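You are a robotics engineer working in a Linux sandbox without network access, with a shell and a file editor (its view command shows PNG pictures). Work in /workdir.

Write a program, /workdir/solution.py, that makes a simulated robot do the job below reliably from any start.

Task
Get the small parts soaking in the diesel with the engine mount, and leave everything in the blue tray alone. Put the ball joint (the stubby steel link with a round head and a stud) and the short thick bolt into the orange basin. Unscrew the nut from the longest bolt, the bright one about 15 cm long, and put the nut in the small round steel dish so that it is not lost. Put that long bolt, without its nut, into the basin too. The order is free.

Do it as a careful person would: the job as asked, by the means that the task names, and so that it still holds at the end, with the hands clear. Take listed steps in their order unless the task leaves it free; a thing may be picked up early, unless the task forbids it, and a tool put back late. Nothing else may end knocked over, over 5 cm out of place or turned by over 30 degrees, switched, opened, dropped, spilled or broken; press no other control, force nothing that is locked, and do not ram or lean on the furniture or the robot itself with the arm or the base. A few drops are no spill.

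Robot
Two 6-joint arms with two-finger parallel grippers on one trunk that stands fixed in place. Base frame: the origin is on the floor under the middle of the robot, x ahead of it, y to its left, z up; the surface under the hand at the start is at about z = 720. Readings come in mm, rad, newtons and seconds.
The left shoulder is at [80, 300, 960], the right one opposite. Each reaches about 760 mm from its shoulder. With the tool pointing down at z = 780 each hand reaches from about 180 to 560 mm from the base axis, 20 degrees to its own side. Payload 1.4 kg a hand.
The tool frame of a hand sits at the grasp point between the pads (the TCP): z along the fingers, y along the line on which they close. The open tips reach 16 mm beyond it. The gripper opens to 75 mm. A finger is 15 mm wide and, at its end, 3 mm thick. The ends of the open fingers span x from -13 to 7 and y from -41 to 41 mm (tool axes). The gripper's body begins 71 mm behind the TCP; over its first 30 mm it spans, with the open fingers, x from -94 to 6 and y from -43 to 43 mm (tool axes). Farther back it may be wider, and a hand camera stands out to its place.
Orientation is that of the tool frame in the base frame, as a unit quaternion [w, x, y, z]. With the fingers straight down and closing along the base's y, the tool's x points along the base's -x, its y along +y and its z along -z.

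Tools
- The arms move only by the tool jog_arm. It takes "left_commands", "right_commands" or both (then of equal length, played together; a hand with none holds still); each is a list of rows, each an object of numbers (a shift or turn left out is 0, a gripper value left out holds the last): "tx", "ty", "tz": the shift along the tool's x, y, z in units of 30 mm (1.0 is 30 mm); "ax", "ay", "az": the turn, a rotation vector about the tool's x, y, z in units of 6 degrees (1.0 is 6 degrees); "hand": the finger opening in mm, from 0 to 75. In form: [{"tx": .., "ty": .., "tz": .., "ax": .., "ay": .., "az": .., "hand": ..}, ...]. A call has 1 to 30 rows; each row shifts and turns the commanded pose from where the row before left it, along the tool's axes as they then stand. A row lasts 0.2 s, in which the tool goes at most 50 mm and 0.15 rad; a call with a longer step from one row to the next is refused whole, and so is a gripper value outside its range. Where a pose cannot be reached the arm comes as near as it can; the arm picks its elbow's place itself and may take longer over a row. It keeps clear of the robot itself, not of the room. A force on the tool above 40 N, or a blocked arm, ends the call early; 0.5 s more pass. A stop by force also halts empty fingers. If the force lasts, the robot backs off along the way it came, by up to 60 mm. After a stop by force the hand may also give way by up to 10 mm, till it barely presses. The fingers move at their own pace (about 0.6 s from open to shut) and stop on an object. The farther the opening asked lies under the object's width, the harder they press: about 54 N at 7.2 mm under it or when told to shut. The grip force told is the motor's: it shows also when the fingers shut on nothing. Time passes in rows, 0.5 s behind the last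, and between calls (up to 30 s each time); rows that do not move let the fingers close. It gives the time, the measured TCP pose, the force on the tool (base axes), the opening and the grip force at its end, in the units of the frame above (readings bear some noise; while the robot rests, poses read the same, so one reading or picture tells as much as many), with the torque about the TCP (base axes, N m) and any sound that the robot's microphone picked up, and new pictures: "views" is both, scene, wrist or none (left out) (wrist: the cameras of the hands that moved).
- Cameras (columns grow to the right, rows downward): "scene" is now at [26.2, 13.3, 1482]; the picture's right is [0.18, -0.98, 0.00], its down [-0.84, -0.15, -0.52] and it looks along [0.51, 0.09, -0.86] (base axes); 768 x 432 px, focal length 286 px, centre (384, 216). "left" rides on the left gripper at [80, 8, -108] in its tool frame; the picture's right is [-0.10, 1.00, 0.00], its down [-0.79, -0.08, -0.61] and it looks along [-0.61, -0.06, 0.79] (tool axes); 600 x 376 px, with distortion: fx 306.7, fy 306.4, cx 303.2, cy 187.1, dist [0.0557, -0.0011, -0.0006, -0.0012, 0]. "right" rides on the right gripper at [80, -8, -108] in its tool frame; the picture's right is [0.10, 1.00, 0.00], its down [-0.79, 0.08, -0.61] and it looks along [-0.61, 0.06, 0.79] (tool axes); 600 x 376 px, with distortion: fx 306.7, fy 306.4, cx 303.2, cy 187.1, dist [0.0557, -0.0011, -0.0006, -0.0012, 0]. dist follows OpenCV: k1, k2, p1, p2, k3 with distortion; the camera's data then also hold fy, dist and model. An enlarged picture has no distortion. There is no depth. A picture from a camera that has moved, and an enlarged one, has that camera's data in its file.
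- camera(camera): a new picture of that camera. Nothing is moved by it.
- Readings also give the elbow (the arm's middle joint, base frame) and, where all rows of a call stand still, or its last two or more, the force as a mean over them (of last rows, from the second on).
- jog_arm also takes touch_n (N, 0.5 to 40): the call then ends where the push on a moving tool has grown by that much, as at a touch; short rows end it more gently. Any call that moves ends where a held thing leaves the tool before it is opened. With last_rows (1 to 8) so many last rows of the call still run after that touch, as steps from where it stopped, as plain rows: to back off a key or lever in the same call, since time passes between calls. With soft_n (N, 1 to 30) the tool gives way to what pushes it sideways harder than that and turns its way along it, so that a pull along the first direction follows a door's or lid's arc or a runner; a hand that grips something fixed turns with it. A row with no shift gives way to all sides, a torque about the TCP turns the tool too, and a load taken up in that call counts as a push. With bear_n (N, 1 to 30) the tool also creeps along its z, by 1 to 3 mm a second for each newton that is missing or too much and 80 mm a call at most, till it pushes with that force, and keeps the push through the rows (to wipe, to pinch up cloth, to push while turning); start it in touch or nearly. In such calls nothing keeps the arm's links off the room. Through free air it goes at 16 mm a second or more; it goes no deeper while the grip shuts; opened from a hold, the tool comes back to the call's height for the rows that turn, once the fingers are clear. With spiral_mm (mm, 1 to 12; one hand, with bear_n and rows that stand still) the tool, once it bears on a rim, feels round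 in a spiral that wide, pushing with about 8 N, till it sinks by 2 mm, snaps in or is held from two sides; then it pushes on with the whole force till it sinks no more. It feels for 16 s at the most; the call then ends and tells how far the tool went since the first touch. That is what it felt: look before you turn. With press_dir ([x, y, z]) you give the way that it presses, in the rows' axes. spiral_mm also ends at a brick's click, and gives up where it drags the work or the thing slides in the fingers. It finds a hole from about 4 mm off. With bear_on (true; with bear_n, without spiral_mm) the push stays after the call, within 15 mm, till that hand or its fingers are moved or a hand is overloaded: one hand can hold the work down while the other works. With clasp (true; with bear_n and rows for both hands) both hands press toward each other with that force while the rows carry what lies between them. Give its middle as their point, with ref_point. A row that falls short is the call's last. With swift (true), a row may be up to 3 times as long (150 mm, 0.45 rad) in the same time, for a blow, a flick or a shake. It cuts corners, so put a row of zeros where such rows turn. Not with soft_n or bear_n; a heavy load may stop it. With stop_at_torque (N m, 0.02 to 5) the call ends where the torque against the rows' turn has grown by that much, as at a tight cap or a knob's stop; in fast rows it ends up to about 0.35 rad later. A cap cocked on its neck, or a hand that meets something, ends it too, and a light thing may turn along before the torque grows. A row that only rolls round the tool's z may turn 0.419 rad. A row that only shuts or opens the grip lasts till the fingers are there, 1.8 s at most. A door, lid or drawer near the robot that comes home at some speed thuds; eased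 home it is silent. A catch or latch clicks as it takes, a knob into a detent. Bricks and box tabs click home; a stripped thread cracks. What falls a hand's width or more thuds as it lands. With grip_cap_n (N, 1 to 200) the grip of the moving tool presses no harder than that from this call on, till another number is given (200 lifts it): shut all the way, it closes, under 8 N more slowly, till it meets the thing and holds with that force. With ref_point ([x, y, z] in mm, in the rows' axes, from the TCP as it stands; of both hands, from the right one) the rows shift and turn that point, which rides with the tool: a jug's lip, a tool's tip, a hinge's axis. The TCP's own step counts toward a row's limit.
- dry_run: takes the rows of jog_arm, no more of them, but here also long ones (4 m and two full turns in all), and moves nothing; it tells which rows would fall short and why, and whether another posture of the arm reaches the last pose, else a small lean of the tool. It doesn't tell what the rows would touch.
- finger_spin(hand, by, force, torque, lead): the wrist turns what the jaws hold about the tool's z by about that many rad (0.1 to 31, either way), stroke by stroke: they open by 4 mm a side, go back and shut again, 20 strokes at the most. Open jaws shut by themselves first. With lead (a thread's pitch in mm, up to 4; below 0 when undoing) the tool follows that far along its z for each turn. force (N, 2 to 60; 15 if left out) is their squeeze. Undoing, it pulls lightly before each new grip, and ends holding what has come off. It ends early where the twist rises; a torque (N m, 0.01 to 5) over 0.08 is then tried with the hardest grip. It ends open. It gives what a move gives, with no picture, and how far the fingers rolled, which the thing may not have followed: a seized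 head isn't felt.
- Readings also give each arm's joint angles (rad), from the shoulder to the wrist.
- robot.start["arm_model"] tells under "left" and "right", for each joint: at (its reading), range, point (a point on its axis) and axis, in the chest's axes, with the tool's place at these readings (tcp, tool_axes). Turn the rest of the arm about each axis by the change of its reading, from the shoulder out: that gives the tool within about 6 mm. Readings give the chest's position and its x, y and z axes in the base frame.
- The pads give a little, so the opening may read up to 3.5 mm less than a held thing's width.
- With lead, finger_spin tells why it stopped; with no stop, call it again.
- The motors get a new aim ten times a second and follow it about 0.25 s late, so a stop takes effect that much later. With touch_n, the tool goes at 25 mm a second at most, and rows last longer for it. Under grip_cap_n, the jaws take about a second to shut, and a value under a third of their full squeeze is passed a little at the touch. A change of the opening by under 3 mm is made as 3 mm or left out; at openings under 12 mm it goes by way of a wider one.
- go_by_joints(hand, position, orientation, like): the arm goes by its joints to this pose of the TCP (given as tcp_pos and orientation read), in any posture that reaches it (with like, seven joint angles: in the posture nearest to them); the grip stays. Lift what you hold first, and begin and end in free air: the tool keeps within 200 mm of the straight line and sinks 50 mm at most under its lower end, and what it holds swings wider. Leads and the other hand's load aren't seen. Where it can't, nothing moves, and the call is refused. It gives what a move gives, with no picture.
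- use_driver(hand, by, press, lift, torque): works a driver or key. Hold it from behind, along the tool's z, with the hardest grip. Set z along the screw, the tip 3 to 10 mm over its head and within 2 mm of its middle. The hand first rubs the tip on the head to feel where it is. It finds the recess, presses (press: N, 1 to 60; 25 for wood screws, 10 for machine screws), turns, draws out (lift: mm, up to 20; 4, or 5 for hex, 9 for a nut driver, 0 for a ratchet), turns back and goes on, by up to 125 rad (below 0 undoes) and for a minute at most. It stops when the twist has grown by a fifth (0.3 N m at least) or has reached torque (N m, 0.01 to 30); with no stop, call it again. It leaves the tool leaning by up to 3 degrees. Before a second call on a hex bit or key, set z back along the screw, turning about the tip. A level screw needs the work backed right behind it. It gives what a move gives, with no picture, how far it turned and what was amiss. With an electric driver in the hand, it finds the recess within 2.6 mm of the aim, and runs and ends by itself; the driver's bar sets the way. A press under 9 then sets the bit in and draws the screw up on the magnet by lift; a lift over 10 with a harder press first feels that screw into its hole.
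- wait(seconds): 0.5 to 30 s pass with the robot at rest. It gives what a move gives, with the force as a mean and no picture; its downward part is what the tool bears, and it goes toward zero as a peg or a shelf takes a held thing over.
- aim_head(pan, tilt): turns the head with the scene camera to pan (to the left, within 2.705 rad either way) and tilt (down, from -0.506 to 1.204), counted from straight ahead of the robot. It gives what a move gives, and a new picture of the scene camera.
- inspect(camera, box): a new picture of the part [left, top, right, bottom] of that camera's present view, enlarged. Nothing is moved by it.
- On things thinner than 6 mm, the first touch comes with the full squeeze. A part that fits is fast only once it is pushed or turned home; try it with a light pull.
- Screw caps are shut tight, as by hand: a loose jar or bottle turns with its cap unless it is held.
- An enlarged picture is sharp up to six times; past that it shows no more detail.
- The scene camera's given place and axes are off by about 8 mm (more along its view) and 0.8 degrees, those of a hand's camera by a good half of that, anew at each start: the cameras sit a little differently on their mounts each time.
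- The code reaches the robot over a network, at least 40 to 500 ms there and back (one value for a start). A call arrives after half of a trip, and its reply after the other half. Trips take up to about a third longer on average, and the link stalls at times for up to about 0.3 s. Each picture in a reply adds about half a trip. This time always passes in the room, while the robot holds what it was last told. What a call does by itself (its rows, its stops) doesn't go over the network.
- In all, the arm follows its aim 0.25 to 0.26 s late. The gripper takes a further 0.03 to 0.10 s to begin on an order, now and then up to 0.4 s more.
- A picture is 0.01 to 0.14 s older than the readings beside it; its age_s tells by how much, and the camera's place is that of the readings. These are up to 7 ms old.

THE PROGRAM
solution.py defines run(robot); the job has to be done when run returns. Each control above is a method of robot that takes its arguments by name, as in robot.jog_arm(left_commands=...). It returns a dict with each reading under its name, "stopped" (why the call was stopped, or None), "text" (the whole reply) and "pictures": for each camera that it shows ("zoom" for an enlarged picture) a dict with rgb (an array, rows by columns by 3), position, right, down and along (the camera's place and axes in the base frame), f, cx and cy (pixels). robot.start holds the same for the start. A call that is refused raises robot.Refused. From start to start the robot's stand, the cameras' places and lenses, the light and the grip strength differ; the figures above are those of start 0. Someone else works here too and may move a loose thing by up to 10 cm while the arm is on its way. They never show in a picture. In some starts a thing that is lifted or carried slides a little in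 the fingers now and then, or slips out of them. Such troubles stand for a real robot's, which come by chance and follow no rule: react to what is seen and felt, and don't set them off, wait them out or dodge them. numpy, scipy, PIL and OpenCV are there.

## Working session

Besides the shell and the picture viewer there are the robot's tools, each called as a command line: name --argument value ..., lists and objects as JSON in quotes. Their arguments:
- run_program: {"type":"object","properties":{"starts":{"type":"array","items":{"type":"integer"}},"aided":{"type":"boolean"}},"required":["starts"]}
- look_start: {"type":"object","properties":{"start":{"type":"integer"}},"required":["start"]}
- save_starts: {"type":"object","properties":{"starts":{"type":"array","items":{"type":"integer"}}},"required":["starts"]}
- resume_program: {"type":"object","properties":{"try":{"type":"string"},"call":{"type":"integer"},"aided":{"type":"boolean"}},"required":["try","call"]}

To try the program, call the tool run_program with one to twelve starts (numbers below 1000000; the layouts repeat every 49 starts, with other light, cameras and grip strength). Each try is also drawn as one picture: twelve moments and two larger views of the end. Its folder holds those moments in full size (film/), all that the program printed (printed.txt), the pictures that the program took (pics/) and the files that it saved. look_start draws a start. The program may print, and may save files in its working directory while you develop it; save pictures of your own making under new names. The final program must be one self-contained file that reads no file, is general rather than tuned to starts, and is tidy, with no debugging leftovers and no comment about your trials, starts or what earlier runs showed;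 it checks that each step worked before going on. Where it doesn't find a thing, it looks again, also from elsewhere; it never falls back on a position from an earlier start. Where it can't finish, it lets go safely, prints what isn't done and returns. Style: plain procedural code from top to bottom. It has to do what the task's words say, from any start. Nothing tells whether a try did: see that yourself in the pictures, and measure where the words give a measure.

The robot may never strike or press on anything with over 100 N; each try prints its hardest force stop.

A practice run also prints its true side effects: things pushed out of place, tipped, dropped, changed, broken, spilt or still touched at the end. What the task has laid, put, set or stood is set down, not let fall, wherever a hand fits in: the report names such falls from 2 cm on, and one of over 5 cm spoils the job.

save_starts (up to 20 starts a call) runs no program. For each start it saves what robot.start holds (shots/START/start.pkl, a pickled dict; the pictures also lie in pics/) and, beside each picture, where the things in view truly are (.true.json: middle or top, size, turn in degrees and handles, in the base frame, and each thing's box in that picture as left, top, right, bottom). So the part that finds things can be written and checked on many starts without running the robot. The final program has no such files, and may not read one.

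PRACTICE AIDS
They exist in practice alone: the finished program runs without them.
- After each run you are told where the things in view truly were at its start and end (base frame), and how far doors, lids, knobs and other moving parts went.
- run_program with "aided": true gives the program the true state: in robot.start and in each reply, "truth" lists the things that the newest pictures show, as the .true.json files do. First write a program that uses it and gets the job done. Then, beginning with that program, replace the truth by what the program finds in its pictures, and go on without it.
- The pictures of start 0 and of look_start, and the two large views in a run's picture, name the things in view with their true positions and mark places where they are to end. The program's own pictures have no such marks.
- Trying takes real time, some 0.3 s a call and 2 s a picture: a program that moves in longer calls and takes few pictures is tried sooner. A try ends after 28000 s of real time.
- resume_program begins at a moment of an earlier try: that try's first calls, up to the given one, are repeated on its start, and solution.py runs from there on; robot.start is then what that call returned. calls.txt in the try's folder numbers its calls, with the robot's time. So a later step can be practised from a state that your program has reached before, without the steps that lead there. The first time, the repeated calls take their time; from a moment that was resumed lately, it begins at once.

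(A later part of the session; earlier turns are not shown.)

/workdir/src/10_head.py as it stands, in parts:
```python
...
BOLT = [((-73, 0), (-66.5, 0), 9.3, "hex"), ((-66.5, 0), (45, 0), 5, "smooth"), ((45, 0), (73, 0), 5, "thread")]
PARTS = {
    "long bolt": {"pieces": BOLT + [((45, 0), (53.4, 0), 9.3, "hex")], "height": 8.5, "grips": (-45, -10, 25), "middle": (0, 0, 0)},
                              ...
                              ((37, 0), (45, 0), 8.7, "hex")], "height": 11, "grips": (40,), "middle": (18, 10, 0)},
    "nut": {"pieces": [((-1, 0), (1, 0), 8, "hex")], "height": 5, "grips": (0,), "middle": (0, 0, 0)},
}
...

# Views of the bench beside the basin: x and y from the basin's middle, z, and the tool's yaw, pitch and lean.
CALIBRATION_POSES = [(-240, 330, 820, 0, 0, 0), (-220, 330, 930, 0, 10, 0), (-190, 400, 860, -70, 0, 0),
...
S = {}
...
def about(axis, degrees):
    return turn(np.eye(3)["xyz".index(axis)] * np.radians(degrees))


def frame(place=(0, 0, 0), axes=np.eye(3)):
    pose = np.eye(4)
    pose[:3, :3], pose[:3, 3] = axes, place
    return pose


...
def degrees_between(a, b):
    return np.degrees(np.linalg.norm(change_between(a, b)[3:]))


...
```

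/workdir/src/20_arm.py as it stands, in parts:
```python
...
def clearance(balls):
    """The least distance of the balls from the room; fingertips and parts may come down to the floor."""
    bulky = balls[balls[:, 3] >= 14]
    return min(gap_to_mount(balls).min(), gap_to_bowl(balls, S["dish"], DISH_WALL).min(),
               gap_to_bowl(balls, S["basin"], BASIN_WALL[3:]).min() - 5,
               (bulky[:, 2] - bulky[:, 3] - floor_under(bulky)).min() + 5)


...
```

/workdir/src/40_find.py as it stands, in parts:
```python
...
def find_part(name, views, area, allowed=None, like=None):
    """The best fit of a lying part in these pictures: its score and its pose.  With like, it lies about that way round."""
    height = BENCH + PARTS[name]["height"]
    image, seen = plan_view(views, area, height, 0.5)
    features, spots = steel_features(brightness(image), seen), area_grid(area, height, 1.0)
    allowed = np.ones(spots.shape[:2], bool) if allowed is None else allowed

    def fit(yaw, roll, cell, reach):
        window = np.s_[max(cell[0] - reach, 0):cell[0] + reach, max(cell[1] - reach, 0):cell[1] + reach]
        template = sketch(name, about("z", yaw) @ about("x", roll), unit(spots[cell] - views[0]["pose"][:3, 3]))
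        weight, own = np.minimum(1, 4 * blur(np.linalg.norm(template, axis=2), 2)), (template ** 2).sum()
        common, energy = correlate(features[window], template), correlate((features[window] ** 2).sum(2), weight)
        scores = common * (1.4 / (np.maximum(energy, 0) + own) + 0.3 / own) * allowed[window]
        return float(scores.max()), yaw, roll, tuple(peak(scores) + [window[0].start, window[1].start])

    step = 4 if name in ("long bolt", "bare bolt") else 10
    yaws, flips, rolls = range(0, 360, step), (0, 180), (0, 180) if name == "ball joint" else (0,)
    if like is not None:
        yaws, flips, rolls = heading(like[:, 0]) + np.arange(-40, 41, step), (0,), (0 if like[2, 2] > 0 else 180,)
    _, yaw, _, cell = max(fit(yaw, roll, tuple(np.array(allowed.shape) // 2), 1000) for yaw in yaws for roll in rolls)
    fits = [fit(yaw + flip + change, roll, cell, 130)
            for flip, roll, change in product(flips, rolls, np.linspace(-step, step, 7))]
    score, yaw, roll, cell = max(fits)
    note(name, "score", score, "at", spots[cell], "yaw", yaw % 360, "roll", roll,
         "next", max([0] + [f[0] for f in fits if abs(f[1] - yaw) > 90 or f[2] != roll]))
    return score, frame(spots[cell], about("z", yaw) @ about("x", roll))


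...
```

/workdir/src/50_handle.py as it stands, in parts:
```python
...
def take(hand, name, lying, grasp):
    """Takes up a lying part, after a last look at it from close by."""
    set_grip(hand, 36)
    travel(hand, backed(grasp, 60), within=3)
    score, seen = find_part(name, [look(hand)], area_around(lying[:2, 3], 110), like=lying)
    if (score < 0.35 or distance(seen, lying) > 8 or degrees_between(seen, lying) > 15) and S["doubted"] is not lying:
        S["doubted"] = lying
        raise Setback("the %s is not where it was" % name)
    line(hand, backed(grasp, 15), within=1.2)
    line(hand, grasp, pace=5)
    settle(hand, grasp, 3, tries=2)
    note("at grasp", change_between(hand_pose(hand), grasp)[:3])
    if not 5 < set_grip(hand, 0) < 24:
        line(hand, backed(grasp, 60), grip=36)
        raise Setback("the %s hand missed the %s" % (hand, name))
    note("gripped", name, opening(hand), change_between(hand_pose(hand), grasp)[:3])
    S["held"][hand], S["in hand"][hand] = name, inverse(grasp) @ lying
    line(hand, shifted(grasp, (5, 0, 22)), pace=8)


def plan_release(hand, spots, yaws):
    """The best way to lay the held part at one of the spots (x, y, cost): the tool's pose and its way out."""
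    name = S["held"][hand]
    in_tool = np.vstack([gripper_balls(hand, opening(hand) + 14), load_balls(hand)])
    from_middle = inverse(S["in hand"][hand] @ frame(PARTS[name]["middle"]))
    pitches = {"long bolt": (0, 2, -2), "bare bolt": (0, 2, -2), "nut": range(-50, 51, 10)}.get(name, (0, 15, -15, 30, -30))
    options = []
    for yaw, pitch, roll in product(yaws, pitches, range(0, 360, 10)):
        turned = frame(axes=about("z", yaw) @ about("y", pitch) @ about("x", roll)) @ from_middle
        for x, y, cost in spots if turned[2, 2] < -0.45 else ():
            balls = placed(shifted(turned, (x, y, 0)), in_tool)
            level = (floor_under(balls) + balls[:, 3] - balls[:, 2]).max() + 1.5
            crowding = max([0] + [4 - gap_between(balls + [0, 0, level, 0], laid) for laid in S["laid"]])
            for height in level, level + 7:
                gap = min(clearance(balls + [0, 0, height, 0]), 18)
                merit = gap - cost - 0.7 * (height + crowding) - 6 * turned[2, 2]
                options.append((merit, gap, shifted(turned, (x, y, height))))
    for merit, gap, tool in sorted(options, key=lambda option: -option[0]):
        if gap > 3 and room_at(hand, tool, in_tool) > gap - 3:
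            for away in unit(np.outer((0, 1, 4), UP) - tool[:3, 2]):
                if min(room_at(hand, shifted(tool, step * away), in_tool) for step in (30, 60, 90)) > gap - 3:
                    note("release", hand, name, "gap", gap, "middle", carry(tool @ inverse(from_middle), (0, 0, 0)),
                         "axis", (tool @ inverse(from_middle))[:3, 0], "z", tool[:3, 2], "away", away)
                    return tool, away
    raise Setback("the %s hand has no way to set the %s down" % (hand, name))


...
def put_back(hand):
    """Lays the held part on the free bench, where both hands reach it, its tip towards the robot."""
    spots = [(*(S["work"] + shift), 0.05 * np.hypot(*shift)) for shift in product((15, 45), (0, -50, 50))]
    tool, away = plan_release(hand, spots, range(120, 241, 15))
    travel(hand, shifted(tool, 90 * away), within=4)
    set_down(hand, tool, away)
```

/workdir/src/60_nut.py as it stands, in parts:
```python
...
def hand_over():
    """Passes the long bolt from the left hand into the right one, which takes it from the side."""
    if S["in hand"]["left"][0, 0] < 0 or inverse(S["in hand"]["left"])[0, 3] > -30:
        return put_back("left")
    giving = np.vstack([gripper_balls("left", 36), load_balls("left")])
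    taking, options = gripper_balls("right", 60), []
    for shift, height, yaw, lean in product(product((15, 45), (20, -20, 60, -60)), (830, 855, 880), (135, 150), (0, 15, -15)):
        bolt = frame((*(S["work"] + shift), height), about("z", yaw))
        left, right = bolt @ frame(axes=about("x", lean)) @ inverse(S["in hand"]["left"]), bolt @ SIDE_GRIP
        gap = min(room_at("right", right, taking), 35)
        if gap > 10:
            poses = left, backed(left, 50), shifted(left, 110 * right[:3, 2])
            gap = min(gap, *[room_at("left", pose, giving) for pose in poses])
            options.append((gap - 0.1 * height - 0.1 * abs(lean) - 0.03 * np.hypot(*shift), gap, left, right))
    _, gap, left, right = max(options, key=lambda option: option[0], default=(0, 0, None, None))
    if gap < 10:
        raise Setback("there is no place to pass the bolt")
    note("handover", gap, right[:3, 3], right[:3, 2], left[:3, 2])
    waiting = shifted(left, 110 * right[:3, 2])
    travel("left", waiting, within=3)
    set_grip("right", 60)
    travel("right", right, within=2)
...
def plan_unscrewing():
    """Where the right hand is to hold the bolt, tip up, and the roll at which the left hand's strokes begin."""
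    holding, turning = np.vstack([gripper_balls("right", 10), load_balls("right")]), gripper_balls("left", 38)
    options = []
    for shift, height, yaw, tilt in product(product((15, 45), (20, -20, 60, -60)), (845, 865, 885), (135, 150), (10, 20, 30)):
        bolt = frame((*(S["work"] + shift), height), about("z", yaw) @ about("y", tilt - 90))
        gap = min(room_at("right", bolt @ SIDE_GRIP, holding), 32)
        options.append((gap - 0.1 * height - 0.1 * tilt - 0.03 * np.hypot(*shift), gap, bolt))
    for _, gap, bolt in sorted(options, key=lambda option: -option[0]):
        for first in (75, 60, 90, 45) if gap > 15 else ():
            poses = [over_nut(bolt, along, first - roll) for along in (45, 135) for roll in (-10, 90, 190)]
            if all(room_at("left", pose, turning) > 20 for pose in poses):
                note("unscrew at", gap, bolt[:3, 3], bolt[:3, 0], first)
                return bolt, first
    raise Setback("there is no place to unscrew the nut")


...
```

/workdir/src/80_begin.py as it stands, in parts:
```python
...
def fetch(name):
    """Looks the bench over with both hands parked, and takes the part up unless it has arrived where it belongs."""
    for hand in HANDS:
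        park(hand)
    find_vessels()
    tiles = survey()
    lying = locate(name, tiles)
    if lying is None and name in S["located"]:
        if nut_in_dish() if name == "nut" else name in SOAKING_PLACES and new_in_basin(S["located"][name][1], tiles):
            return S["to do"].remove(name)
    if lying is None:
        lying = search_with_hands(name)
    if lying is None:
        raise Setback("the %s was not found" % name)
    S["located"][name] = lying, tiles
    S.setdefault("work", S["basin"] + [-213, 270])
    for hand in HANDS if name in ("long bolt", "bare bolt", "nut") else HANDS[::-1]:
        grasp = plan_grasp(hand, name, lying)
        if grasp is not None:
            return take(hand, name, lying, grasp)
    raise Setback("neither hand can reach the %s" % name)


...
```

```bash
cd /workdir; cat > dev/ed.py <<'E'
def sub(path, old, new, count=1):
    path='/workdir/src/'+path
    s=open(path).read(); assert old in s,(path,old); open(path,'w').write(s.replace(old,new,count))
def cut(path,a,b,new):
    path='/workdir/src/'+path
    s=open(path).read(); i=s.index(a); j=s.index(b,i) if b else len(s); open(path,'w').write(s[:i]+new+s[j:])
H,A,C,F,T,N,J='10_head.py','20_arm.py','30_cam.py','40_find.py','50_handle.py','60_nut.py','80_begin.py'
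E
cd dev; python3 - <<'E'
from ed import *
sub(T,'gap = min(clearance(balls + [0, 0, height, 0]), 18)','gap = min(clearance(balls + [0, 0, height, 0]), 15)')
sub(T,'merit = gap - cost - 0.7 * (height + crowding) - 6 * turned[2, 2]','merit = gap - cost - 0.7 * height - 0.4 * crowding - 6 * turned[2, 2]')
sub(H,'''# Views of the bench beside''','''# Places on the free bench that both hands reach: x and y from the basin's middle, and the cost of choosing each.
WORK_PLACES = [(x, y, 0.03 * np.hypot(x + 213, y - 270)) for x in (-198, -168) for y in (290, 250, 330, 210)]

# Views of the bench beside''')
sub(T,'''    spots = [(*(S["work"] + shift), 0.05 * np.hypot(*shift)) for shift in product((15, 45), (0, -50, 50))]
    tool, away = plan_release(hand, spots, range(120, 241, 15))''','''    tool, away = plan_release(hand, WORK_PLACES + np.r_[S["basin"], 0], range(120, 241, 15))''')
sub(N,'''    for shift, height, yaw, lean in product(product((15, 45), (20, -20, 60, -60)), (830, 855, 880), (135, 150), (0, 15, -15)):
        bolt = frame((*(S["work"] + shift), height), about("z", yaw))''','''    for (x, y, cost), height, yaw, lean in product(WORK_PLACES, (830, 855, 880), (135, 150), (0, 15, -15)):
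        bolt = frame((*(S["basin"] + [x, y]), height), about("z", yaw))''')
sub(N,'''0.1 * abs(lean) - 0.03 * np.hypot(*shift)''','''0.1 * abs(lean) - cost''')
sub(N,'''    for shift, height, yaw, tilt in product(product((15, 45), (20, -20, 60, -60)), (845, 865, 885), (135, 150), (10, 20, 30)):
        bolt = frame((*(S["work"] + shift), height),''','''    for (x, y, cost), height, yaw, tilt in product(WORK_PLACES, (845, 865, 885), (135, 150), (10, 20, 30)):
        bolt = frame((*(S["basin"] + [x, y]), height),''')
sub(N,'0.1 * tilt - 0.03 * np.hypot(*shift)','0.1 * tilt - cost')
sub(J,'''    S.setdefault("work", S["basin"] + [-213, 270])
''','')
sub(H,'''    "nut": {"pieces": [((-1, 0), (1, 0), 8, "hex")], "height": 5,''','''    "nut": {"pieces": [((-3, 0), (3, 0), 3, "black"), *((a, b, 3.3, "hex") for a, b in zip(HEXAGON, HEXAGON[1:]))],
            "height": 5,''')
sub(H,'''PARTS = {''','''HEXAGON = [(6.5 * np.cos(angle), 6.5 * np.sin(angle)) for angle in np.radians(range(0, 361, 60))]
PARTS = {''')
sub(F,'''    step = 4 if name in ("long bolt", "bare bolt") else 10
''','''    step = 4 if name in ("long bolt", "bare bolt") else 30 if name == "nut" else 10
''')
sub(T,'degrees_between(seen, lying) > 15)','(degrees_between(seen, lying) > 15 and name != "nut"))')
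E
cd ..; dev/build.sh dev/full.py; cd dev; python3 fake.py 0 3 | grep  "^rel\|SET\|Err"
```

```text
release left nut gap 15 middle [620.  220.  735.6] axis [-0.93  0.13 -0.34] z [ 0.34 -0.05 -0.94] away [-0.34  0.05  0.94]
release right bare bolt gap 14.38 middle [ 568.92 -132.17  740.74] axis [-0.5   0.87 -0.03] z [ 0.31  0.14 -0.94] away [-0.31 -0.14  0.94]
release right ball joint gap 15 middle [ 555.77 -159.39  749.27] axis [ 0.48 -0.84  0.26] z [ 0.31  0.14 -0.94] away [-0.31 -0.14  0.94]
release right short bolt gap 15 middle [ 598.82 -189.96  739.45] axis [-0.48  0.84 -0.26] z [ 0.58 -0.38 -0.72] away [-0.58  0.38  0.72]
release left nut gap 14.13 middle [705.02 270.68 735.29] axis [-0.77  0.03 -0.64] z [ 0.64 -0.03 -0.77] away [-0.64  0.03  0.77]
release right bare bolt gap 14.93 middle [668.92 -82.17 742.26] axis [-0.41  0.91 -0.03] z [ 0.47  0.18 -0.87] away [-0.47 -0.18  0.87]
release right ball joint gap 15 middle [ 650.57 -112.39  750.1 ] axis [ 0.48 -0.84  0.26] z [ 0.31  0.14 -0.94] away [-0.31 -0.14  0.94]
release right short bolt gap 13.09 middle [ 698.82 -139.96  745.3 ] axis [-0.   -0.87  0.5 ] z [ 0.59  0.   -0.81] away [-0.59 -0.    0.81]
```

run_program --starts '[0,2,3,5,6,7,8,9,10,11,12,13]' --aided true

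```text
start 0: the program ran to its end; ended at 968 s after 532 calls; force stops 0; side effects: none; picture: runs/020_start0/film.png
truly, at the start (base frame, mm): ball joint middle [406.0, -353.0, 730.0], turned -90.0 degrees; wash basin middle [590.0, -100.0, 789.0], turned -90.0 degrees; thick short bolt middle [339.0, -270.0, 727.0], turned -90.0 degrees; longest bolt middle [377.0, 170.0, 728.0], turned -90.0 degrees; ball stud middle [429.0, -384.0, 732.0], turned to -0.0 degrees (shut 0.0, open 22.0); wash rag middle [549.0, -191.0, 733.0], its own corners [[520.0, -219.0, 750.0], [582.0, -220.0, 740.0], [579.0, -161.0, 724.0], [518.0, -160.0, 729.0]], 96% lying open; steel parts dish middle [620.0, 220.0, 741.0], turned -90.0 degrees; emery paper middle [528.0, -73.0, 734.0], its own corners [[520.0, -102.0, 724.0], [559.0, -70.0, 724.0], [533.0, -43.0, 724.0], [495.0, -76.0, 730.0]], 83% lying open; engine mount middle [637.0, -97.0, 793.0], turned 120.0 degrees; stud nut middle [630.0, -60.0, 832.0], turned 120.0 degrees; mount bracket middle [600.0, 596.0, 745.0], turned -90.0 degrees
truly, at the end (base frame, mm): ball joint middle [545.0, -160.0, 736.0], turned 23.0 degrees; wash basin middle [590.0, -100.0, 789.0], turned -90.0 degrees; thick short bolt middle [599.0, -183.0, 739.0], turned -120.0 degrees; longest bolt middle [560.0, -121.0, 731.0], turned -148.0 degrees; mount bracket middle [600.0, 596.0, 745.0], turned -90.0 degrees
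truly, parts that move: ball stud turns from 0 (shut) to 22 (open) degrees: -0 at the start, -0 to -0 on the way, -0 at the end
the bare bolt is not where it was
the left hand missed the bare bolt
the left hand missed the bare bolt
the left hand missed the bare bolt
the left hand missed the bare bolt
the left hand missed the bare bolt
Not done: bare bolt
real 2512 cpu 238

start 2: the program ran to its end; ended at 1035 s after 544 calls; force stops 0; side effects: none; picture: runs/020_start2/film.png
truly, at the start (base frame, mm): ball joint middle [406.0, -303.0, 730.0], turned -90.0 degrees; wash basin middle [590.0, -50.0, 789.0], turned -90.0 degrees; thick short bolt middle [339.0, -220.0, 727.0], turned -90.0 degrees; longest bolt middle [377.0, 220.0, 728.0], turned -90.0 degrees; ball stud middle [429.0, -334.0, 732.0], turned to -0.0 degrees (shut 0.0, open 22.0); wash rag middle [549.0, -141.0, 733.0], its own corners [[520.0, -169.0, 750.0], [582.0, -170.0, 740.0], [579.0, -111.0, 724.0], [518.0, -110.0, 729.0]], 96% lying open; steel parts dish middle [620.0, 270.0, 741.0], turned -90.0 degrees; emery paper middle [528.0, -23.0, 734.0], its own corners [[520.0, -52.0, 724.0], [559.0, -20.0, 724.0], [533.0, 7.0, 724.0], [495.0, -26.0, 730.0]], 83% lying open; engine mount middle [637.0, -47.0, 793.0], turned 120.0 degrees; stud nut middle [630.0, -10.0, 832.0], turned 120.0 degrees; mount bracket middle [600.0, 646.0, 745.0], turned -90.0 degrees
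truly, at the end (base frame, mm): ball joint middle [551.0, -113.0, 735.0], turned 36.0 degrees; wash basin middle [590.0, -50.0, 789.0], turned -90.0 degrees; thick short bolt middle [595.0, -132.0, 734.0], turned -123.0 degrees; longest bolt middle [574.0, -75.0, 731.0], turned -142.0 degrees; mount bracket middle [600.0, 646.0, 745.0], turned -90.0 degrees
truly, parts that move: ball stud turns from 0 (shut) to 22 (open) degrees: -0 at the start, -0.1 to -0 on the way, -0.1 at the end
the bare bolt is not where it was
the left hand missed the bare bolt
the left hand missed the bare bolt
the left hand missed the bare bolt
the left hand missed the bare bolt
the left hand missed the bare bolt
Not done: bare bolt
real 2642 cpu 232

start 3: the program ran to its end; ended at 1158 s after 499 calls; force stops 0; side effects: parts dish was pushed out of place; ball joint was let fall 3 cm into its place; picture: runs/020_start3/film.png
truly, at the start (base frame, mm): ball joint middle [506.0, -303.0, 730.0], turned -90.0 degrees; wash basin middle [690.0, -50.0, 789.0], turned -90.0 degrees; thick short bolt middle [439.0, -220.0, 727.0], turned -90.0 degrees; longest bolt middle [477.0, 220.0, 728.0], turned -90.0 degrees; bolt nut middle [428.0, 220.0, 728.0], turned -90.0 degrees; ball stud middle [529.0, -334.0, 732.0], turned to -0.0 degrees (shut 0.0, open 22.0); wash rag middle [649.0, -141.0, 733.0], its own corners [[620.0, -169.0, 750.0], [682.0, -170.0, 740.0], [679.0, -111.0, 724.0], [618.0, -110.0, 729.0]], 96% lying open; steel parts dish middle [720.0, 270.0, 741.0], turned -90.0 degrees; emery paper middle [628.0, -23.0, 734.0], its own corners [[620.0, -52.0, 724.0], [659.0, -20.0, 724.0], [633.0, 7.0, 724.0], [595.0, -26.0, 730.0]], 83% lying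 open; engine mount middle [737.0, -47.0, 793.0], turned 120.0 degrees
truly, at the end (base frame, mm): ball joint middle [670.0, -83.0, 734.0], turned -174.0 degrees; wash basin middle [690.0, -50.0, 789.0], turned -90.0 degrees; bolt nut middle [421.0, 401.0, 738.0], turned 129.0 degrees; steel parts dish middle [432.0, 391.0, 741.0], turned 84.0 degrees
truly, parts that move: ball stud turns from 0 (shut) to 22 (open) degrees: -0 at the start, -0.3 to -0 on the way, -0.3 at the end
the bare bolt is not where it was
there is no clear way for the right hand
there is no clear way for the right hand
there is no clear way for the right hand
there is no clear way for the right hand
there is no clear way for the right hand
the right hand was stopped: stopped in row 3 (right hand): the arm was
Not done: bare bolt
real 2813 cpu 295

start 5: the program ran to its end; ended at 1117 s after 536 calls; force stops 0; side effects: none; picture: runs/020_start5/film.png
truly, at the start (base frame, mm): ball joint middle [456.0, -303.0, 730.0], turned -90.0 degrees; wash basin middle [640.0, -50.0, 789.0], turned -90.0 degrees; thick short bolt middle [389.0, -220.0, 727.0], turned -90.0 degrees; longest bolt middle [427.0, 220.0, 728.0], turned -90.0 degrees; ball stud middle [479.0, -334.0, 732.0], turned to -0.0 degrees (shut 0.0, open 22.0); bolt nut middle [378.0, 220.0, 728.0], turned -90.0 degrees; wash rag middle [599.0, -141.0, 733.0], its own corners [[570.0, -169.0, 750.0], [632.0, -170.0, 740.0], [629.0, -111.0, 724.0], [568.0, -110.0, 729.0]], 96% lying open; steel parts dish middle [670.0, 270.0, 741.0], turned -90.0 degrees; emery paper middle [578.0, -23.0, 734.0], its own corners [[570.0, -52.0, 724.0], [609.0, -20.0, 724.0], [583.0, 7.0, 724.0], [545.0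, -26.0, 730.0]], 83% lying open; engine mount middle [687.0, -47.0, 793.0], turned 120.0 degrees; stud nut middle [680.0, -10.0, 832.0], turned 120.0 degrees; mount bracket middle [650.0, 646.0, 745.0], turned -90.0 degrees
truly, at the end (base frame, mm): ball joint middle [596.0, -118.0, 737.0], turned 24.0 degrees; wash basin middle [640.0, -50.0, 789.0], turned -90.0 degrees; thick short bolt middle [651.0, -133.0, 735.0], turned 30.0 degrees; mount bracket middle [650.0, 646.0, 745.0], turned -90.0 degrees
truly, parts that move: ball stud turns from 0 (shut) to 22 (open) degrees: -0 at the start, -0 to -0 on the way, 0 at the end
the bare bolt is not where it was
the left hand missed the bare bolt
the left hand missed the bare bolt
the left hand missed the bare bolt
the left hand missed the bare bolt
the left hand missed the bare bolt
the short bolt is not where it was
Not done: bare bolt
real 2662 cpu 236

start 6: the program ran to its end; ended at 1108 s after 516 calls; force stops 0; side effects: none; picture: runs/020_start6/film.png
truly, at the start (base frame, mm): ball joint middle [406.0, -353.0, 730.0], turned -90.0 degrees; wash basin middle [590.0, -100.0, 789.0], turned -90.0 degrees; thick short bolt middle [339.0, -270.0, 727.0], turned -90.0 degrees; longest bolt middle [377.0, 170.0, 728.0], turned -90.0 degrees; ball stud middle [429.0, -384.0, 732.0], turned to -0.0 degrees (shut 0.0, open 22.0); bolt nut middle [328.0, 170.0, 728.0], turned -90.0 degrees; wash rag middle [549.0, -191.0, 733.0], its own corners [[520.0, -219.0, 750.0], [582.0, -220.0, 740.0], [579.0, -161.0, 724.0], [518.0, -160.0, 729.0]], 96% lying open; steel parts dish middle [620.0, 220.0, 741.0], turned -90.0 degrees; emery paper middle [528.0, -73.0, 734.0], its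 own corners [[520.0, -102.0, 724.0], [559.0, -70.0, 724.0], [533.0, -43.0, 724.0], [495.0, -76.0, 730.0]], 83% lying open; engine mount middle [637.0, -97.0, 793.0], turned 120.0 degrees; stud nut middle [630.0, -60.0, 832.0], turned 120.0 degrees; mount bracket middle [600.0, 596.0, 745.0], turned -90.0 degrees
truly, at the end (base frame, mm): ball joint middle [539.0, -159.0, 737.0], turned 10.0 degrees; wash basin middle [590.0, -100.0, 789.0], turned -90.0 degrees; longest bolt middle [566.0, -125.0, 731.0], turned -144.0 degrees; mount bracket middle [600.0, 596.0, 745.0], turned -90.0 degrees
truly, parts that move: ball stud turns from 0 (shut) to 22 (open) degrees: -0 at the start, -0 to -0 on the way, 0 at the end
the bare bolt is not where it was
the left hand missed the bare bolt
the left hand missed the bare bolt
the left hand missed the bare bolt
the left hand missed the bare bolt
the left hand missed the bare bolt
Not done: bare bolt
real 2578 cpu 222

start 7: the program did not end by itself; ended at 917 s after 359 calls; force stops 0; side effects: none; picture: runs/020_start7/film.png
truly, at the start (base frame, mm): ball joint middle [456.0, -253.0, 730.0], turned -90.0 degrees; wash basin middle [640.0, 0.0, 789.0], turned -90.0 degrees; thick short bolt middle [389.0, -170.0, 727.0], turned -90.0 degrees; longest bolt middle [427.0, 270.0, 728.0], turned -90.0 degrees; bolt nut middle [378.0, 270.0, 728.0], turned -90.0 degrees; ball stud middle [479.0, -284.0, 732.0], turned to -0.0 degrees (shut 0.0, open 22.0); steel parts dish middle [670.0, 320.0, 741.0], turned -90.0 degrees; wash rag middle [599.0, -91.0, 733.0], its own corners [[570.0, -119.0, 750.0], [632.0, -120.0, 740.0], [629.0, -61.0, 724.0], [568.0, -60.0, 729.0]], 96% lying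 open; emery paper middle [578.0, 27.0, 734.0], its own corners [[570.0, -2.0, 724.0], [609.0, 30.0, 724.0], [583.0, 57.0, 724.0], [545.0, 24.0, 730.0]], 83% lying open; engine mount middle [687.0, 3.0, 793.0], turned 120.0 degrees
truly, at the end (base frame, mm): ball joint middle [456.0, -253.0, 730.0], turned -90.0 degrees; wash basin middle [640.0, 0.0, 789.0], turned -90.0 degrees; thick short bolt middle [389.0, -170.0, 727.0], turned -90.0 degrees; ball stud middle [479.0, -284.0, 732.0], turned to -0.0 degrees (shut 0.0, open 22.0); mount bracket middle [650.0, 696.0, 745.0], turned -90.0 degrees
truly, parts that move: ball stud turns from 0 (shut) to 22 (open) degrees: -0 at the start, -0 to -0 on the way, -0 at the end
the left hand was stopped: stopped in row 9 (left hand): the held thin
the long bolt has slipped from the left hand
the left hand was stopped: stopped in row 9 (left hand): the held thin
the long bolt has slipped from the left hand

start 8: the program ran to its end; ended at 1045 s after 552 calls; force stops 0; side effects: none; picture: runs/020_start8/film.png
truly, at the start (base frame, mm): ball joint middle [406.0, -303.0, 730.0], turned -90.0 degrees; wash basin middle [590.0, -50.0, 789.0], turned -90.0 degrees; thick short bolt middle [339.0, -220.0, 727.0], turned -90.0 degrees; longest bolt middle [377.0, 220.0, 728.0], turned -90.0 degrees; ball stud middle [429.0, -334.0, 732.0], turned to -0.0 degrees (shut 0.0, open 22.0); wash rag middle [549.0, -141.0, 733.0], its own corners [[520.0, -169.0, 750.0], [582.0, -170.0, 740.0], [579.0, -111.0, 724.0], [518.0, -110.0, 729.0]], 96% lying open; steel parts dish middle [620.0, 270.0, 741.0], turned -90.0 degrees; emery paper middle [528.0, -23.0, 734.0], its own corners [[520.0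, -52.0, 724.0], [559.0, -20.0, 724.0], [533.0, 7.0, 724.0], [495.0, -26.0, 730.0]], 83% lying open; engine mount middle [637.0, -47.0, 793.0], turned 120.0 degrees; stud nut middle [630.0, -10.0, 832.0], turned 120.0 degrees; mount bracket middle [600.0, 646.0, 745.0], turned -90.0 degrees
truly, at the end (base frame, mm): ball joint middle [550.0, -117.0, 737.0], turned 27.0 degrees; wash basin middle [590.0, -50.0, 789.0], turned -90.0 degrees; longest bolt middle [567.0, -77.0, 732.0], turned -145.0 degrees; mount bracket middle [600.0, 646.0, 745.0], turned -90.0 degrees
truly, parts that move: ball stud turns from 0 (shut) to 22 (open) degrees: -0 at the start, -0 to -0 on the way, -0 at the end
the bare bolt is not where it was
the left hand missed the bare bolt
the left hand missed the bare bolt
the left hand missed the bare bolt
the left hand missed the bare bolt
the left hand missed the bare bolt
the short bolt is not where it was
Not done: bare bolt
real 2575 cpu 253

start 9: the program ran to its end; ended at 1030 s after 490 calls; force stops 1, the hardest at 40 N; side effects: none; picture: runs/020_start9/film.png
truly, at the start (base frame, mm): ball joint middle [506.0, -303.0, 730.0], turned -90.0 degrees; wash basin middle [690.0, -50.0, 789.0], turned -90.0 degrees; thick short bolt middle [439.0, -220.0, 727.0], turned -90.0 degrees; longest bolt middle [477.0, 220.0, 728.0], turned -90.0 degrees; bolt nut middle [428.0, 220.0, 728.0], turned -90.0 degrees; ball stud middle [529.0, -334.0, 732.0], turned to -0.0 degrees (shut 0.0, open 22.0); wash rag middle [649.0, -141.0, 733.0], its own corners [[620.0, -169.0, 750.0], [682.0, -170.0, 740.0], [679.0, -111.0, 724.0], [618.0, -110.0, 729.0]], 96% lying open; steel parts dish middle [720.0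, 270.0, 741.0], turned -90.0 degrees; emery paper middle [628.0, -23.0, 734.0], its own corners [[620.0, -52.0, 724.0], [659.0, -20.0, 724.0], [633.0, 7.0, 724.0], [595.0, -26.0, 730.0]], 83% lying open; engine mount middle [737.0, -47.0, 793.0], turned 120.0 degrees
truly, at the end (base frame, mm): ball joint middle [647.0, -114.0, 736.0], turned 28.0 degrees; wash basin middle [690.0, -50.0, 789.0], turned -90.0 degrees; thick short bolt middle [497.0, -139.0, 727.0], turned -94.0 degrees; longest bolt middle [670.0, -79.0, 734.0], turned -161.0 degrees
truly, parts that move: ball stud turns from 0 (shut) to 22 (open) degrees: -0 at the start, -0 to -0 on the way, 0 at the end
the short bolt is not where it was
the short bolt is not where it was
the right hand missed the short bolt
the right hand missed the short bolt
the right hand was stopped: stopped in row 2 (right hand): the force o
the right hand missed the short bolt
Not done: short bolt
real 2558 cpu 218

start 10: the program ran to its end; ended at 1238 s after 635 calls; force stops 0; side effects: none; picture: runs/020_start10/film.png
truly, at the start (base frame, mm): ball joint middle [456.0, -353.0, 730.0], turned -90.0 degrees; wash basin middle [640.0, -100.0, 789.0], turned -90.0 degrees; thick short bolt middle [389.0, -270.0, 727.0], turned -90.0 degrees; longest bolt middle [427.0, 170.0, 728.0], turned -90.0 degrees; ball stud middle [479.0, -384.0, 732.0], turned to -0.0 degrees (shut 0.0, open 22.0); bolt nut middle [378.0, 170.0, 728.0], turned -90.0 degrees; wash rag middle [599.0, -191.0, 733.0], its own corners [[570.0, -219.0, 750.0], [632.0, -220.0, 740.0], [629.0, -161.0, 724.0], [568.0, -160.0, 729.0]], 96% lying open; steel parts dish middle [670.0, 220.0, 741.0], turned -90.0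 degrees; emery paper middle [578.0, -73.0, 734.0], its own corners [[570.0, -102.0, 724.0], [609.0, -70.0, 724.0], [583.0, -43.0, 724.0], [545.0, -76.0, 730.0]], 83% lying open; engine mount middle [687.0, -97.0, 793.0], turned 120.0 degrees; mount bracket middle [650.0, 596.0, 745.0], turned -90.0 degrees
truly, at the end (base frame, mm): ball joint middle [599.0, -166.0, 736.0], turned 31.0 degrees; wash basin middle [640.0, -100.0, 789.0], turned -90.0 degrees; thick short bolt middle [646.0, -183.0, 735.0], turned -132.0 degrees; longest bolt middle [624.0, -124.0, 731.0], turned -158.0 degrees; mount bracket middle [650.0, 596.0, 745.0], turned -90.0 degrees
truly, parts that move: ball stud turns from 0 (shut) to 22 (open) degrees: -0 at the start, -0 to -0 on the way, -0 at the end
the bare bolt is not where it was
the left hand missed the bare bolt
the left hand missed the bare bolt
the left hand missed the bare bolt
the left hand missed the bare bolt
the left hand missed the bare bolt
the right hand missed the short bolt
the short bolt is not where it was
the right hand missed the short bolt
the right hand missed the short bolt
the right hand missed the short bolt
the right hand missed the short bolt
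Not done: bare bolt, short bolt
real 2773 cpu 253

start 11: the program ran to its end; ended at 1163 s after 642 calls; force stops 2, the hardest at 40 N; side effects: none; picture: runs/020_start11/film.png
truly, at the start (base frame, mm): ball joint middle [456.0, -303.0, 730.0], turned -90.0 degrees; wash basin middle [640.0, -50.0, 789.0], turned -90.0 degrees; thick short bolt middle [389.0, -220.0, 727.0], turned -90.0 degrees; longest bolt middle [427.0, 220.0, 728.0], turned -90.0 degrees; ball stud middle [479.0, -334.0, 732.0], turned to -0.0 degrees (shut 0.0, open 22.0); bolt nut middle [378.0, 220.0, 728.0], turned -90.0 degrees; wash rag middle [599.0, -141.0, 733.0], its own corners [[570.0, -169.0, 750.0], [632.0, -170.0, 740.0], [629.0, -111.0, 724.0], [568.0, -110.0, 729.0]], 96% lying open; steel parts dish middle [670.0, 270.0, 741.0], turned -90.0 degrees; emery paper middle [578.0, -23.0, 734.0], its own corners [[570.0, -52.0, 724.0], [609.0, -20.0, 724.0], [583.0, 7.0, 724.0], [545.0, -26.0, 730.0]], 83% lying open; engine mount middle [687.0, -47.0, 793.0], turned 120.0 degrees; stud nut middle [680.0, -10.0, 832.0], turned 120.0 degrees; mount bracket middle [650.0, 646.0, 745.0], turned -90.0 degrees
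truly, at the end (base frame, mm): ball joint middle [596.0, -110.0, 737.0], turned 12.0 degrees; wash basin middle [640.0, -50.0, 789.0], turned -90.0 degrees; thick short bolt middle [642.0, -125.0, 733.0], turned -138.0 degrees; longest bolt middle [622.0, -77.0, 731.0], turned -139.0 degrees; mount bracket middle [650.0, 646.0, 745.0], turned -90.0 degrees
truly, parts that move: ball stud turns from 0 (shut) to 22 (open) degrees: -0 at the start, -0 to -0 on the way, 0 at the end
the bare bolt is not where it was
the left hand missed the bare bolt
the left hand missed the bare bolt
the left hand missed the bare bolt
the left hand missed the bare bolt
the left hand missed the bare bolt
the short bolt is not where it was
the right hand was stopped: stopped in row 1 (right hand): the force o
the right hand was stopped: stopped in row 1 (right hand): the force o
the short bolt is not where it was
the right hand missed the short bolt
the right hand missed the short bolt
Not done: bare bolt, short bolt
real 2771 cpu 283

start 12: the program ran to its end; ended at 1001 s after 514 calls; force stops 0; side effects: none; picture: runs/020_start12/film.png
truly, at the start (base frame, mm): ball joint middle [406.0, -353.0, 730.0], turned -90.0 degrees; wash basin middle [590.0, -100.0, 789.0], turned -90.0 degrees; thick short bolt middle [339.0, -270.0, 727.0], turned -90.0 degrees; longest bolt middle [377.0, 170.0, 728.0], turned -90.0 degrees; ball stud middle [429.0, -384.0, 732.0], turned to -0.0 degrees (shut 0.0, open 22.0); bolt nut middle [328.0, 170.0, 728.0], turned -90.0 degrees; wash rag middle [549.0, -191.0, 733.0], its own corners [[520.0, -219.0, 750.0], [582.0, -220.0, 740.0], [579.0, -161.0, 724.0], [518.0, -160.0, 729.0]], 96% lying open; steel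 parts dish middle [620.0, 220.0, 741.0], turned -90.0 degrees; emery paper middle [528.0, -73.0, 734.0], its own corners [[520.0, -102.0, 724.0], [559.0, -70.0, 724.0], [533.0, -43.0, 724.0], [495.0, -76.0, 730.0]], 83% lying open; engine mount middle [637.0, -97.0, 793.0], turned 120.0 degrees; stud nut middle [630.0, -60.0, 832.0], turned 120.0 degrees; mount bracket middle [600.0, 596.0, 745.0], turned -90.0 degrees
truly, at the end (base frame, mm): ball joint middle [552.0, -161.0, 735.0], turned 26.0 degrees; wash basin middle [590.0, -100.0, 789.0], turned -90.0 degrees; thick short bolt middle [599.0, -176.0, 733.0], turned -144.0 degrees; longest bolt middle [571.0, -123.0, 731.0], turned -140.0 degrees; mount bracket middle [600.0, 596.0, 745.0], turned -90.0 degrees
truly, parts that move: ball stud turns from 0 (shut) to 22 (open) degrees: -0 at the start, -0 to -0 on the way, 0 at the end
the bare bolt is not where it was
the left hand missed the bare bolt
the left hand missed the bare bolt
the left hand missed the bare bolt
the left hand missed the bare bolt
the left hand missed the bare bolt
Not done: bare bolt
real 2374 cpu 232

start 13: the program ran to its end; ended at 1102 s after 551 calls; force stops 0; side effects: none; picture: runs/020_start13/film.png
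truly, at the start (base frame, mm): ball joint middle [456.0, -253.0, 730.0], turned -90.0 degrees; wash basin middle [640.0, 0.0, 789.0], turned -90.0 degrees; thick short bolt middle [389.0, -170.0, 727.0], turned -90.0 degrees; longest bolt middle [427.0, 270.0, 728.0], turned -90.0 degrees; bolt nut middle [378.0, 270.0, 728.0], turned -90.0 degrees; ball stud middle [479.0, -284.0, 732.0], turned to -0.0 degrees (shut 0.0, open 22.0); steel parts dish middle [670.0, 320.0, 741.0], turned -90.0 degrees; wash rag middle [599.0, -91.0, 733.0], its own corners [[570.0, -119.0, 750.0], [632.0, -120.0, 740.0], [629.0, -61.0, 724.0], [568.0, -60.0, 729.0]], 96% lying open; emery paper middle [578.0, 27.0, 734.0], its own corners [[570.0, -2.0, 724.0], [609.0, 30.0, 724.0], [583.0, 57.0, 724.0], [545.0, 24.0, 730.0]], 83% lying open; engine mount middle [687.0, 3.0, 793.0], turned 120.0 degrees
truly, at the end (base frame, mm): ball joint middle [593.0, -69.0, 738.0], turned 23.0 degrees; wash basin middle [640.0, 0.0, 789.0], turned -90.0 degrees; thick short bolt middle [651.0, -84.0, 735.0], turned 34.0 degrees; mount bracket middle [650.0, 696.0, 745.0], turned -90.0 degrees
truly, parts that move: ball stud turns from 0 (shut) to 22 (open) degrees: -0 at the start, -0 to -0 on the way, 0 at the end
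the bare bolt is not where it was
the left hand missed the bare bolt
the left hand missed the bare bolt
the left hand missed the bare bolt
the left hand missed the bare bolt
the left hand missed the bare bolt
the short bolt is not where it was
Not done: bare bolt
real 2592 cpu 255
```

```bash
cd /workdir/runs; f(){ grep -v "checkpoint\|\] basin \|\] mount\|dish scene\|\] feel\|\] [0-9]* \[" $1/notes.txt | cut -c1-170; }; f 020_start0 | sed -n 1,60p | grep -v "truth \(longest\|bolt nut\)"; echo; tail -3 020_start7/printed.txt; f 020_start7 | tail -32
```

```text
[0]    truth ball joint [406.0, -353.0, 730.0] -90.0
[0]    truth wash basin [590.0, -100.0, 789.0] -90.0
[0]    truth thick short bolt [339.0, -270.0, 727.0] -90.0
[0]    truth engine mount [637.0, -97.0, 793.0] 120.0
[11]    truth steel parts dish [620.0, 220.0, 741.0] -90.0
[97] long bolt score 0.88 at [377.  170.  728.5] yaw 180.0 roll 0 next 0.83
[97] grasp left long bolt 20.2 [ 0.21  0.   -0.98]
[142] long bolt score 0.74 at [380.  170.  728.5] yaw 180.0 roll 0 next 0
[149] at grasp [ 0.36 -0.53 -0.46]
[150] gripped long bolt 8.4 [-1.9  -0.16 -0.45]
[151] handover 35 [395.24 220.1  830.  ] [0.71 0.71 0.  ] [ 0.15 -0.15 -0.98]
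[160] travel right 45 48 top 1036.76
[183] passed 8.4 [ 36.58 -19.35 -69.14]
[185] unscrew at 32 [391. 190. 865.] [-0.12  0.12  0.98] 75

the long bolt has slipped from the left hand
the left hand was stopped: stopped in row 9 (left hand): the held thin
the long bolt has slipped from the left hand
[759]    truth bolt nut [435.0, 295.0, 967.0] 29.0
[764]    truth longest bolt [446.0, 291.0, 887.0] 28.0
[764]    truth bolt nut [434.0, 296.0, 963.0] 29.0
[768]    truth bolt nut [431.0, 295.0, 970.0] -151.0
[772]    truth bolt nut [430.0, 294.0, 984.0] -151.0
[774] off after 39
[774]    truth bolt nut [426.0, 296.0, 1011.0] -151.0
[776] release left nut gap 15 middle [669.   320.   735.56] axis [-0.87 -0.03 -0.5 ] z [ 0.5   0.02 -0.87] away [-0.5  -0.02  0.87]
[776]    truth bolt nut [625.0, 318.0, 818.0] 118.0
[790]    truth bolt nut [621.0, 318.0, 806.0] 118.0
[792] dish left [671 320] 0.59
[792]    truth bolt nut [663.0, 319.0, 743.0] 118.0
[800]    truth bolt nut [670.0, 319.0, 742.0] 118.0
[802]    truth bolt nut [672.0, 319.0, 742.0] 118.0
[805] at release [ -4.86   0.23 -10.1 ]
[805]    truth bolt nut [673.0, 319.0, 738.0] 122.0
[807]    truth steel parts dish [667.0, 320.0, 741.0] -91.0
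[807]    truth bolt nut [670.0, 319.0, 738.0] 121.0
[815] release right bare bolt gap 15 middle [618.92 -30.17 741.41] axis [-0.59  0.81 -0.03] z [ 0.3   0.17 -0.94] away [-0.3  -0.17  0.94]
[815]    truth longest bolt [554.0, -62.0, 892.0] 36.0
[827]    truth longest bolt [587.0, -44.0, 830.0] 36.0
[829]    truth longest bolt [593.0, -46.0, 824.0] 34.0
[832]    truth longest bolt [614.0, -31.0, 749.0] 34.0
[836]    truth longest bolt [615.0, -33.0, 749.0] 33.0
[837]    truth longest bolt [611.0, -35.0, 743.0] 33.0
[841]    truth longest bolt [617.0, -31.0, 741.0] 34.0
[844] at release [-1.   -0.29 -3.84]
[844]    truth longest bolt [622.0, -23.0, 731.0] -139.0
[858] nut score 0.11 at [466. 370. 725.] yaw 160.0 roll 0 next 0.11
[858] dark in dish 0.79
[858] bare bolt score 0.08 at [468. 380. 727.] yaw 286.67 roll 0 next 0.07
[858] new in basin 5361
```

```bash
cd /workdir/runs; cat > /workdir/dev/n.sh <<'E'
#!/bin/bash
# n.sh run_start [t0 t1 [extra grep -v]]
awk -v a=${2:-0} -v b=${3:-99999} '{t=substr($1,2)+0; if (t>=a && t<=b) print}' /workdir/runs/$1/notes.txt | grep -v "checkpoint\|\] basin \|\] mount\|dish scene\|\] feel\|\] [0-9]* \[\|${4:-truth}" | cut -c1-175
E
chmod +x /workdir/dev/n.sh; /workdir/dev/n.sh 020_start0 185 720; grep -h "passed" 020_start*/notes.txt; dmesg 2>/dev/null | tail -3; free -m; cat /sys/fs/cgroup/memory.events 2>/dev/null
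```

```text
[185] unscrew at 32 [391. 190. 865.] [-0.12  0.12  0.98] 75
[543] off after 39
[544] release left nut gap 15 middle [619.   220.   735.56] axis [-0.86  0.12 -0.5 ] z [ 0.49 -0.07 -0.87] away [-0.49  0.07  0.87]
[560] dish left [620 217] 0.6
[569] at release [ -7.91   0.54 -11.83]
[578] release right bare bolt gap 15 middle [ 566.92 -127.17  744.82] axis [ 0.5  -0.87 -0.03] z [ 0.28  0.2  -0.94] away [-0.28 -0.2   0.94]
[601] at release [-0.39  0.61 -0.68]
[612] nut score 0.36 at [291. 150. 725.] yaw 20.0 roll 0 next 0.36
[612] dark in dish 0.85
[612] bare bolt score 0.49 at [291. 188. 727.] yaw 90.67 roll 0 next 0.49
[612] grasp left bare bolt 22.0 [ 0.  0. -1.]
[658] bare bolt score 0.38 at [196. 113. 727.] yaw 50.67 roll 0 next 0
[658] !! the bare bolt is not where it was
[667] grasp left bare bolt 22.0 [ 0.  0. -1.]
[677] bare bolt score 0.39 at [197. 111. 727.] yaw 50.67 roll 0 next 0
[688] at grasp [-1.19  0.98 -0.51]
[690] !! the left hand missed the bare bolt
[698] grasp left bare bolt 22.0 [ 0.  0. -1.]
[706] bare bolt score 0.39 at [196. 113. 727.] yaw 50.67 roll 0 next 0
[711] at grasp [ 0.04 -0.2  -0.21]
[714] !! the left hand missed the bare bolt
[183] passed 8.4 [ 36.58 -19.35 -69.14]
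[190] passed 8.5 [-0.64 -0.54 -1.25]
[192] passed 8.4 [ 0.31 -0.16 -0.19]
[974] !!    STOPPED jog_arm stopped in row 1 (right hand): the force on the tool passed its limit at 40 N (the readings are from after the stop); the commanded pose is now the measured one
[975] !! the right hand was stopped: stopped in row 1 (right hand): the force on the tool passed its limit at 40 N (the readings are from after the stop); the commanded pose is now the measured one
[1012] !!    STOPPED jog_arm stopped in row 1 (right hand): the force on the tool passed its limit at 40 N (the readings are from after the stop); the commanded pose is now the measured one
[1013] !! the right hand was stopped: stopped in row 1 (right hand): the force on the tool passed its limit at 40 N (the readings are from after the stop); the commanded pose is now the measured one
[186] passed 8.5 [ 37.71 -22.8  -71.34]
[192] passed 8.5 [ 1.02 -0.67  2.19]
[204] passed 8.5 [-1.73  0.46 -3.53]
[221] passed 8.4 [-0.1  -0.17 -3.65]
[210] passed 8.4 [-1.54 -0.05  0.96]
[203] passed 8.2 [ 41.41 -21.96 -72.32]
[369] passed 8.3 [-1.05 -0.23  2.02]
[206] passed 8.5 [ 39.31 -11.02 -66.45]
[206] passed 8.6 [-0.27 -0.33 -1.78]
[986] !!    STOPPED jog_arm stopped in row 2 (right hand): the force on the tool passed its limit at 40 N (the readings are from after the stop); the commanded pose is now the measured one
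[987] !! the right hand was stopped: stopped in row 2 (right hand): the force on the tool passed its limit at 40 N (the readings are from after the stop); the commanded pose is now the measured one
               total        used        free      shared  buff/cache   available
Mem:            3984         356        3271          13         586        3628
Swap:              0           0           0
```

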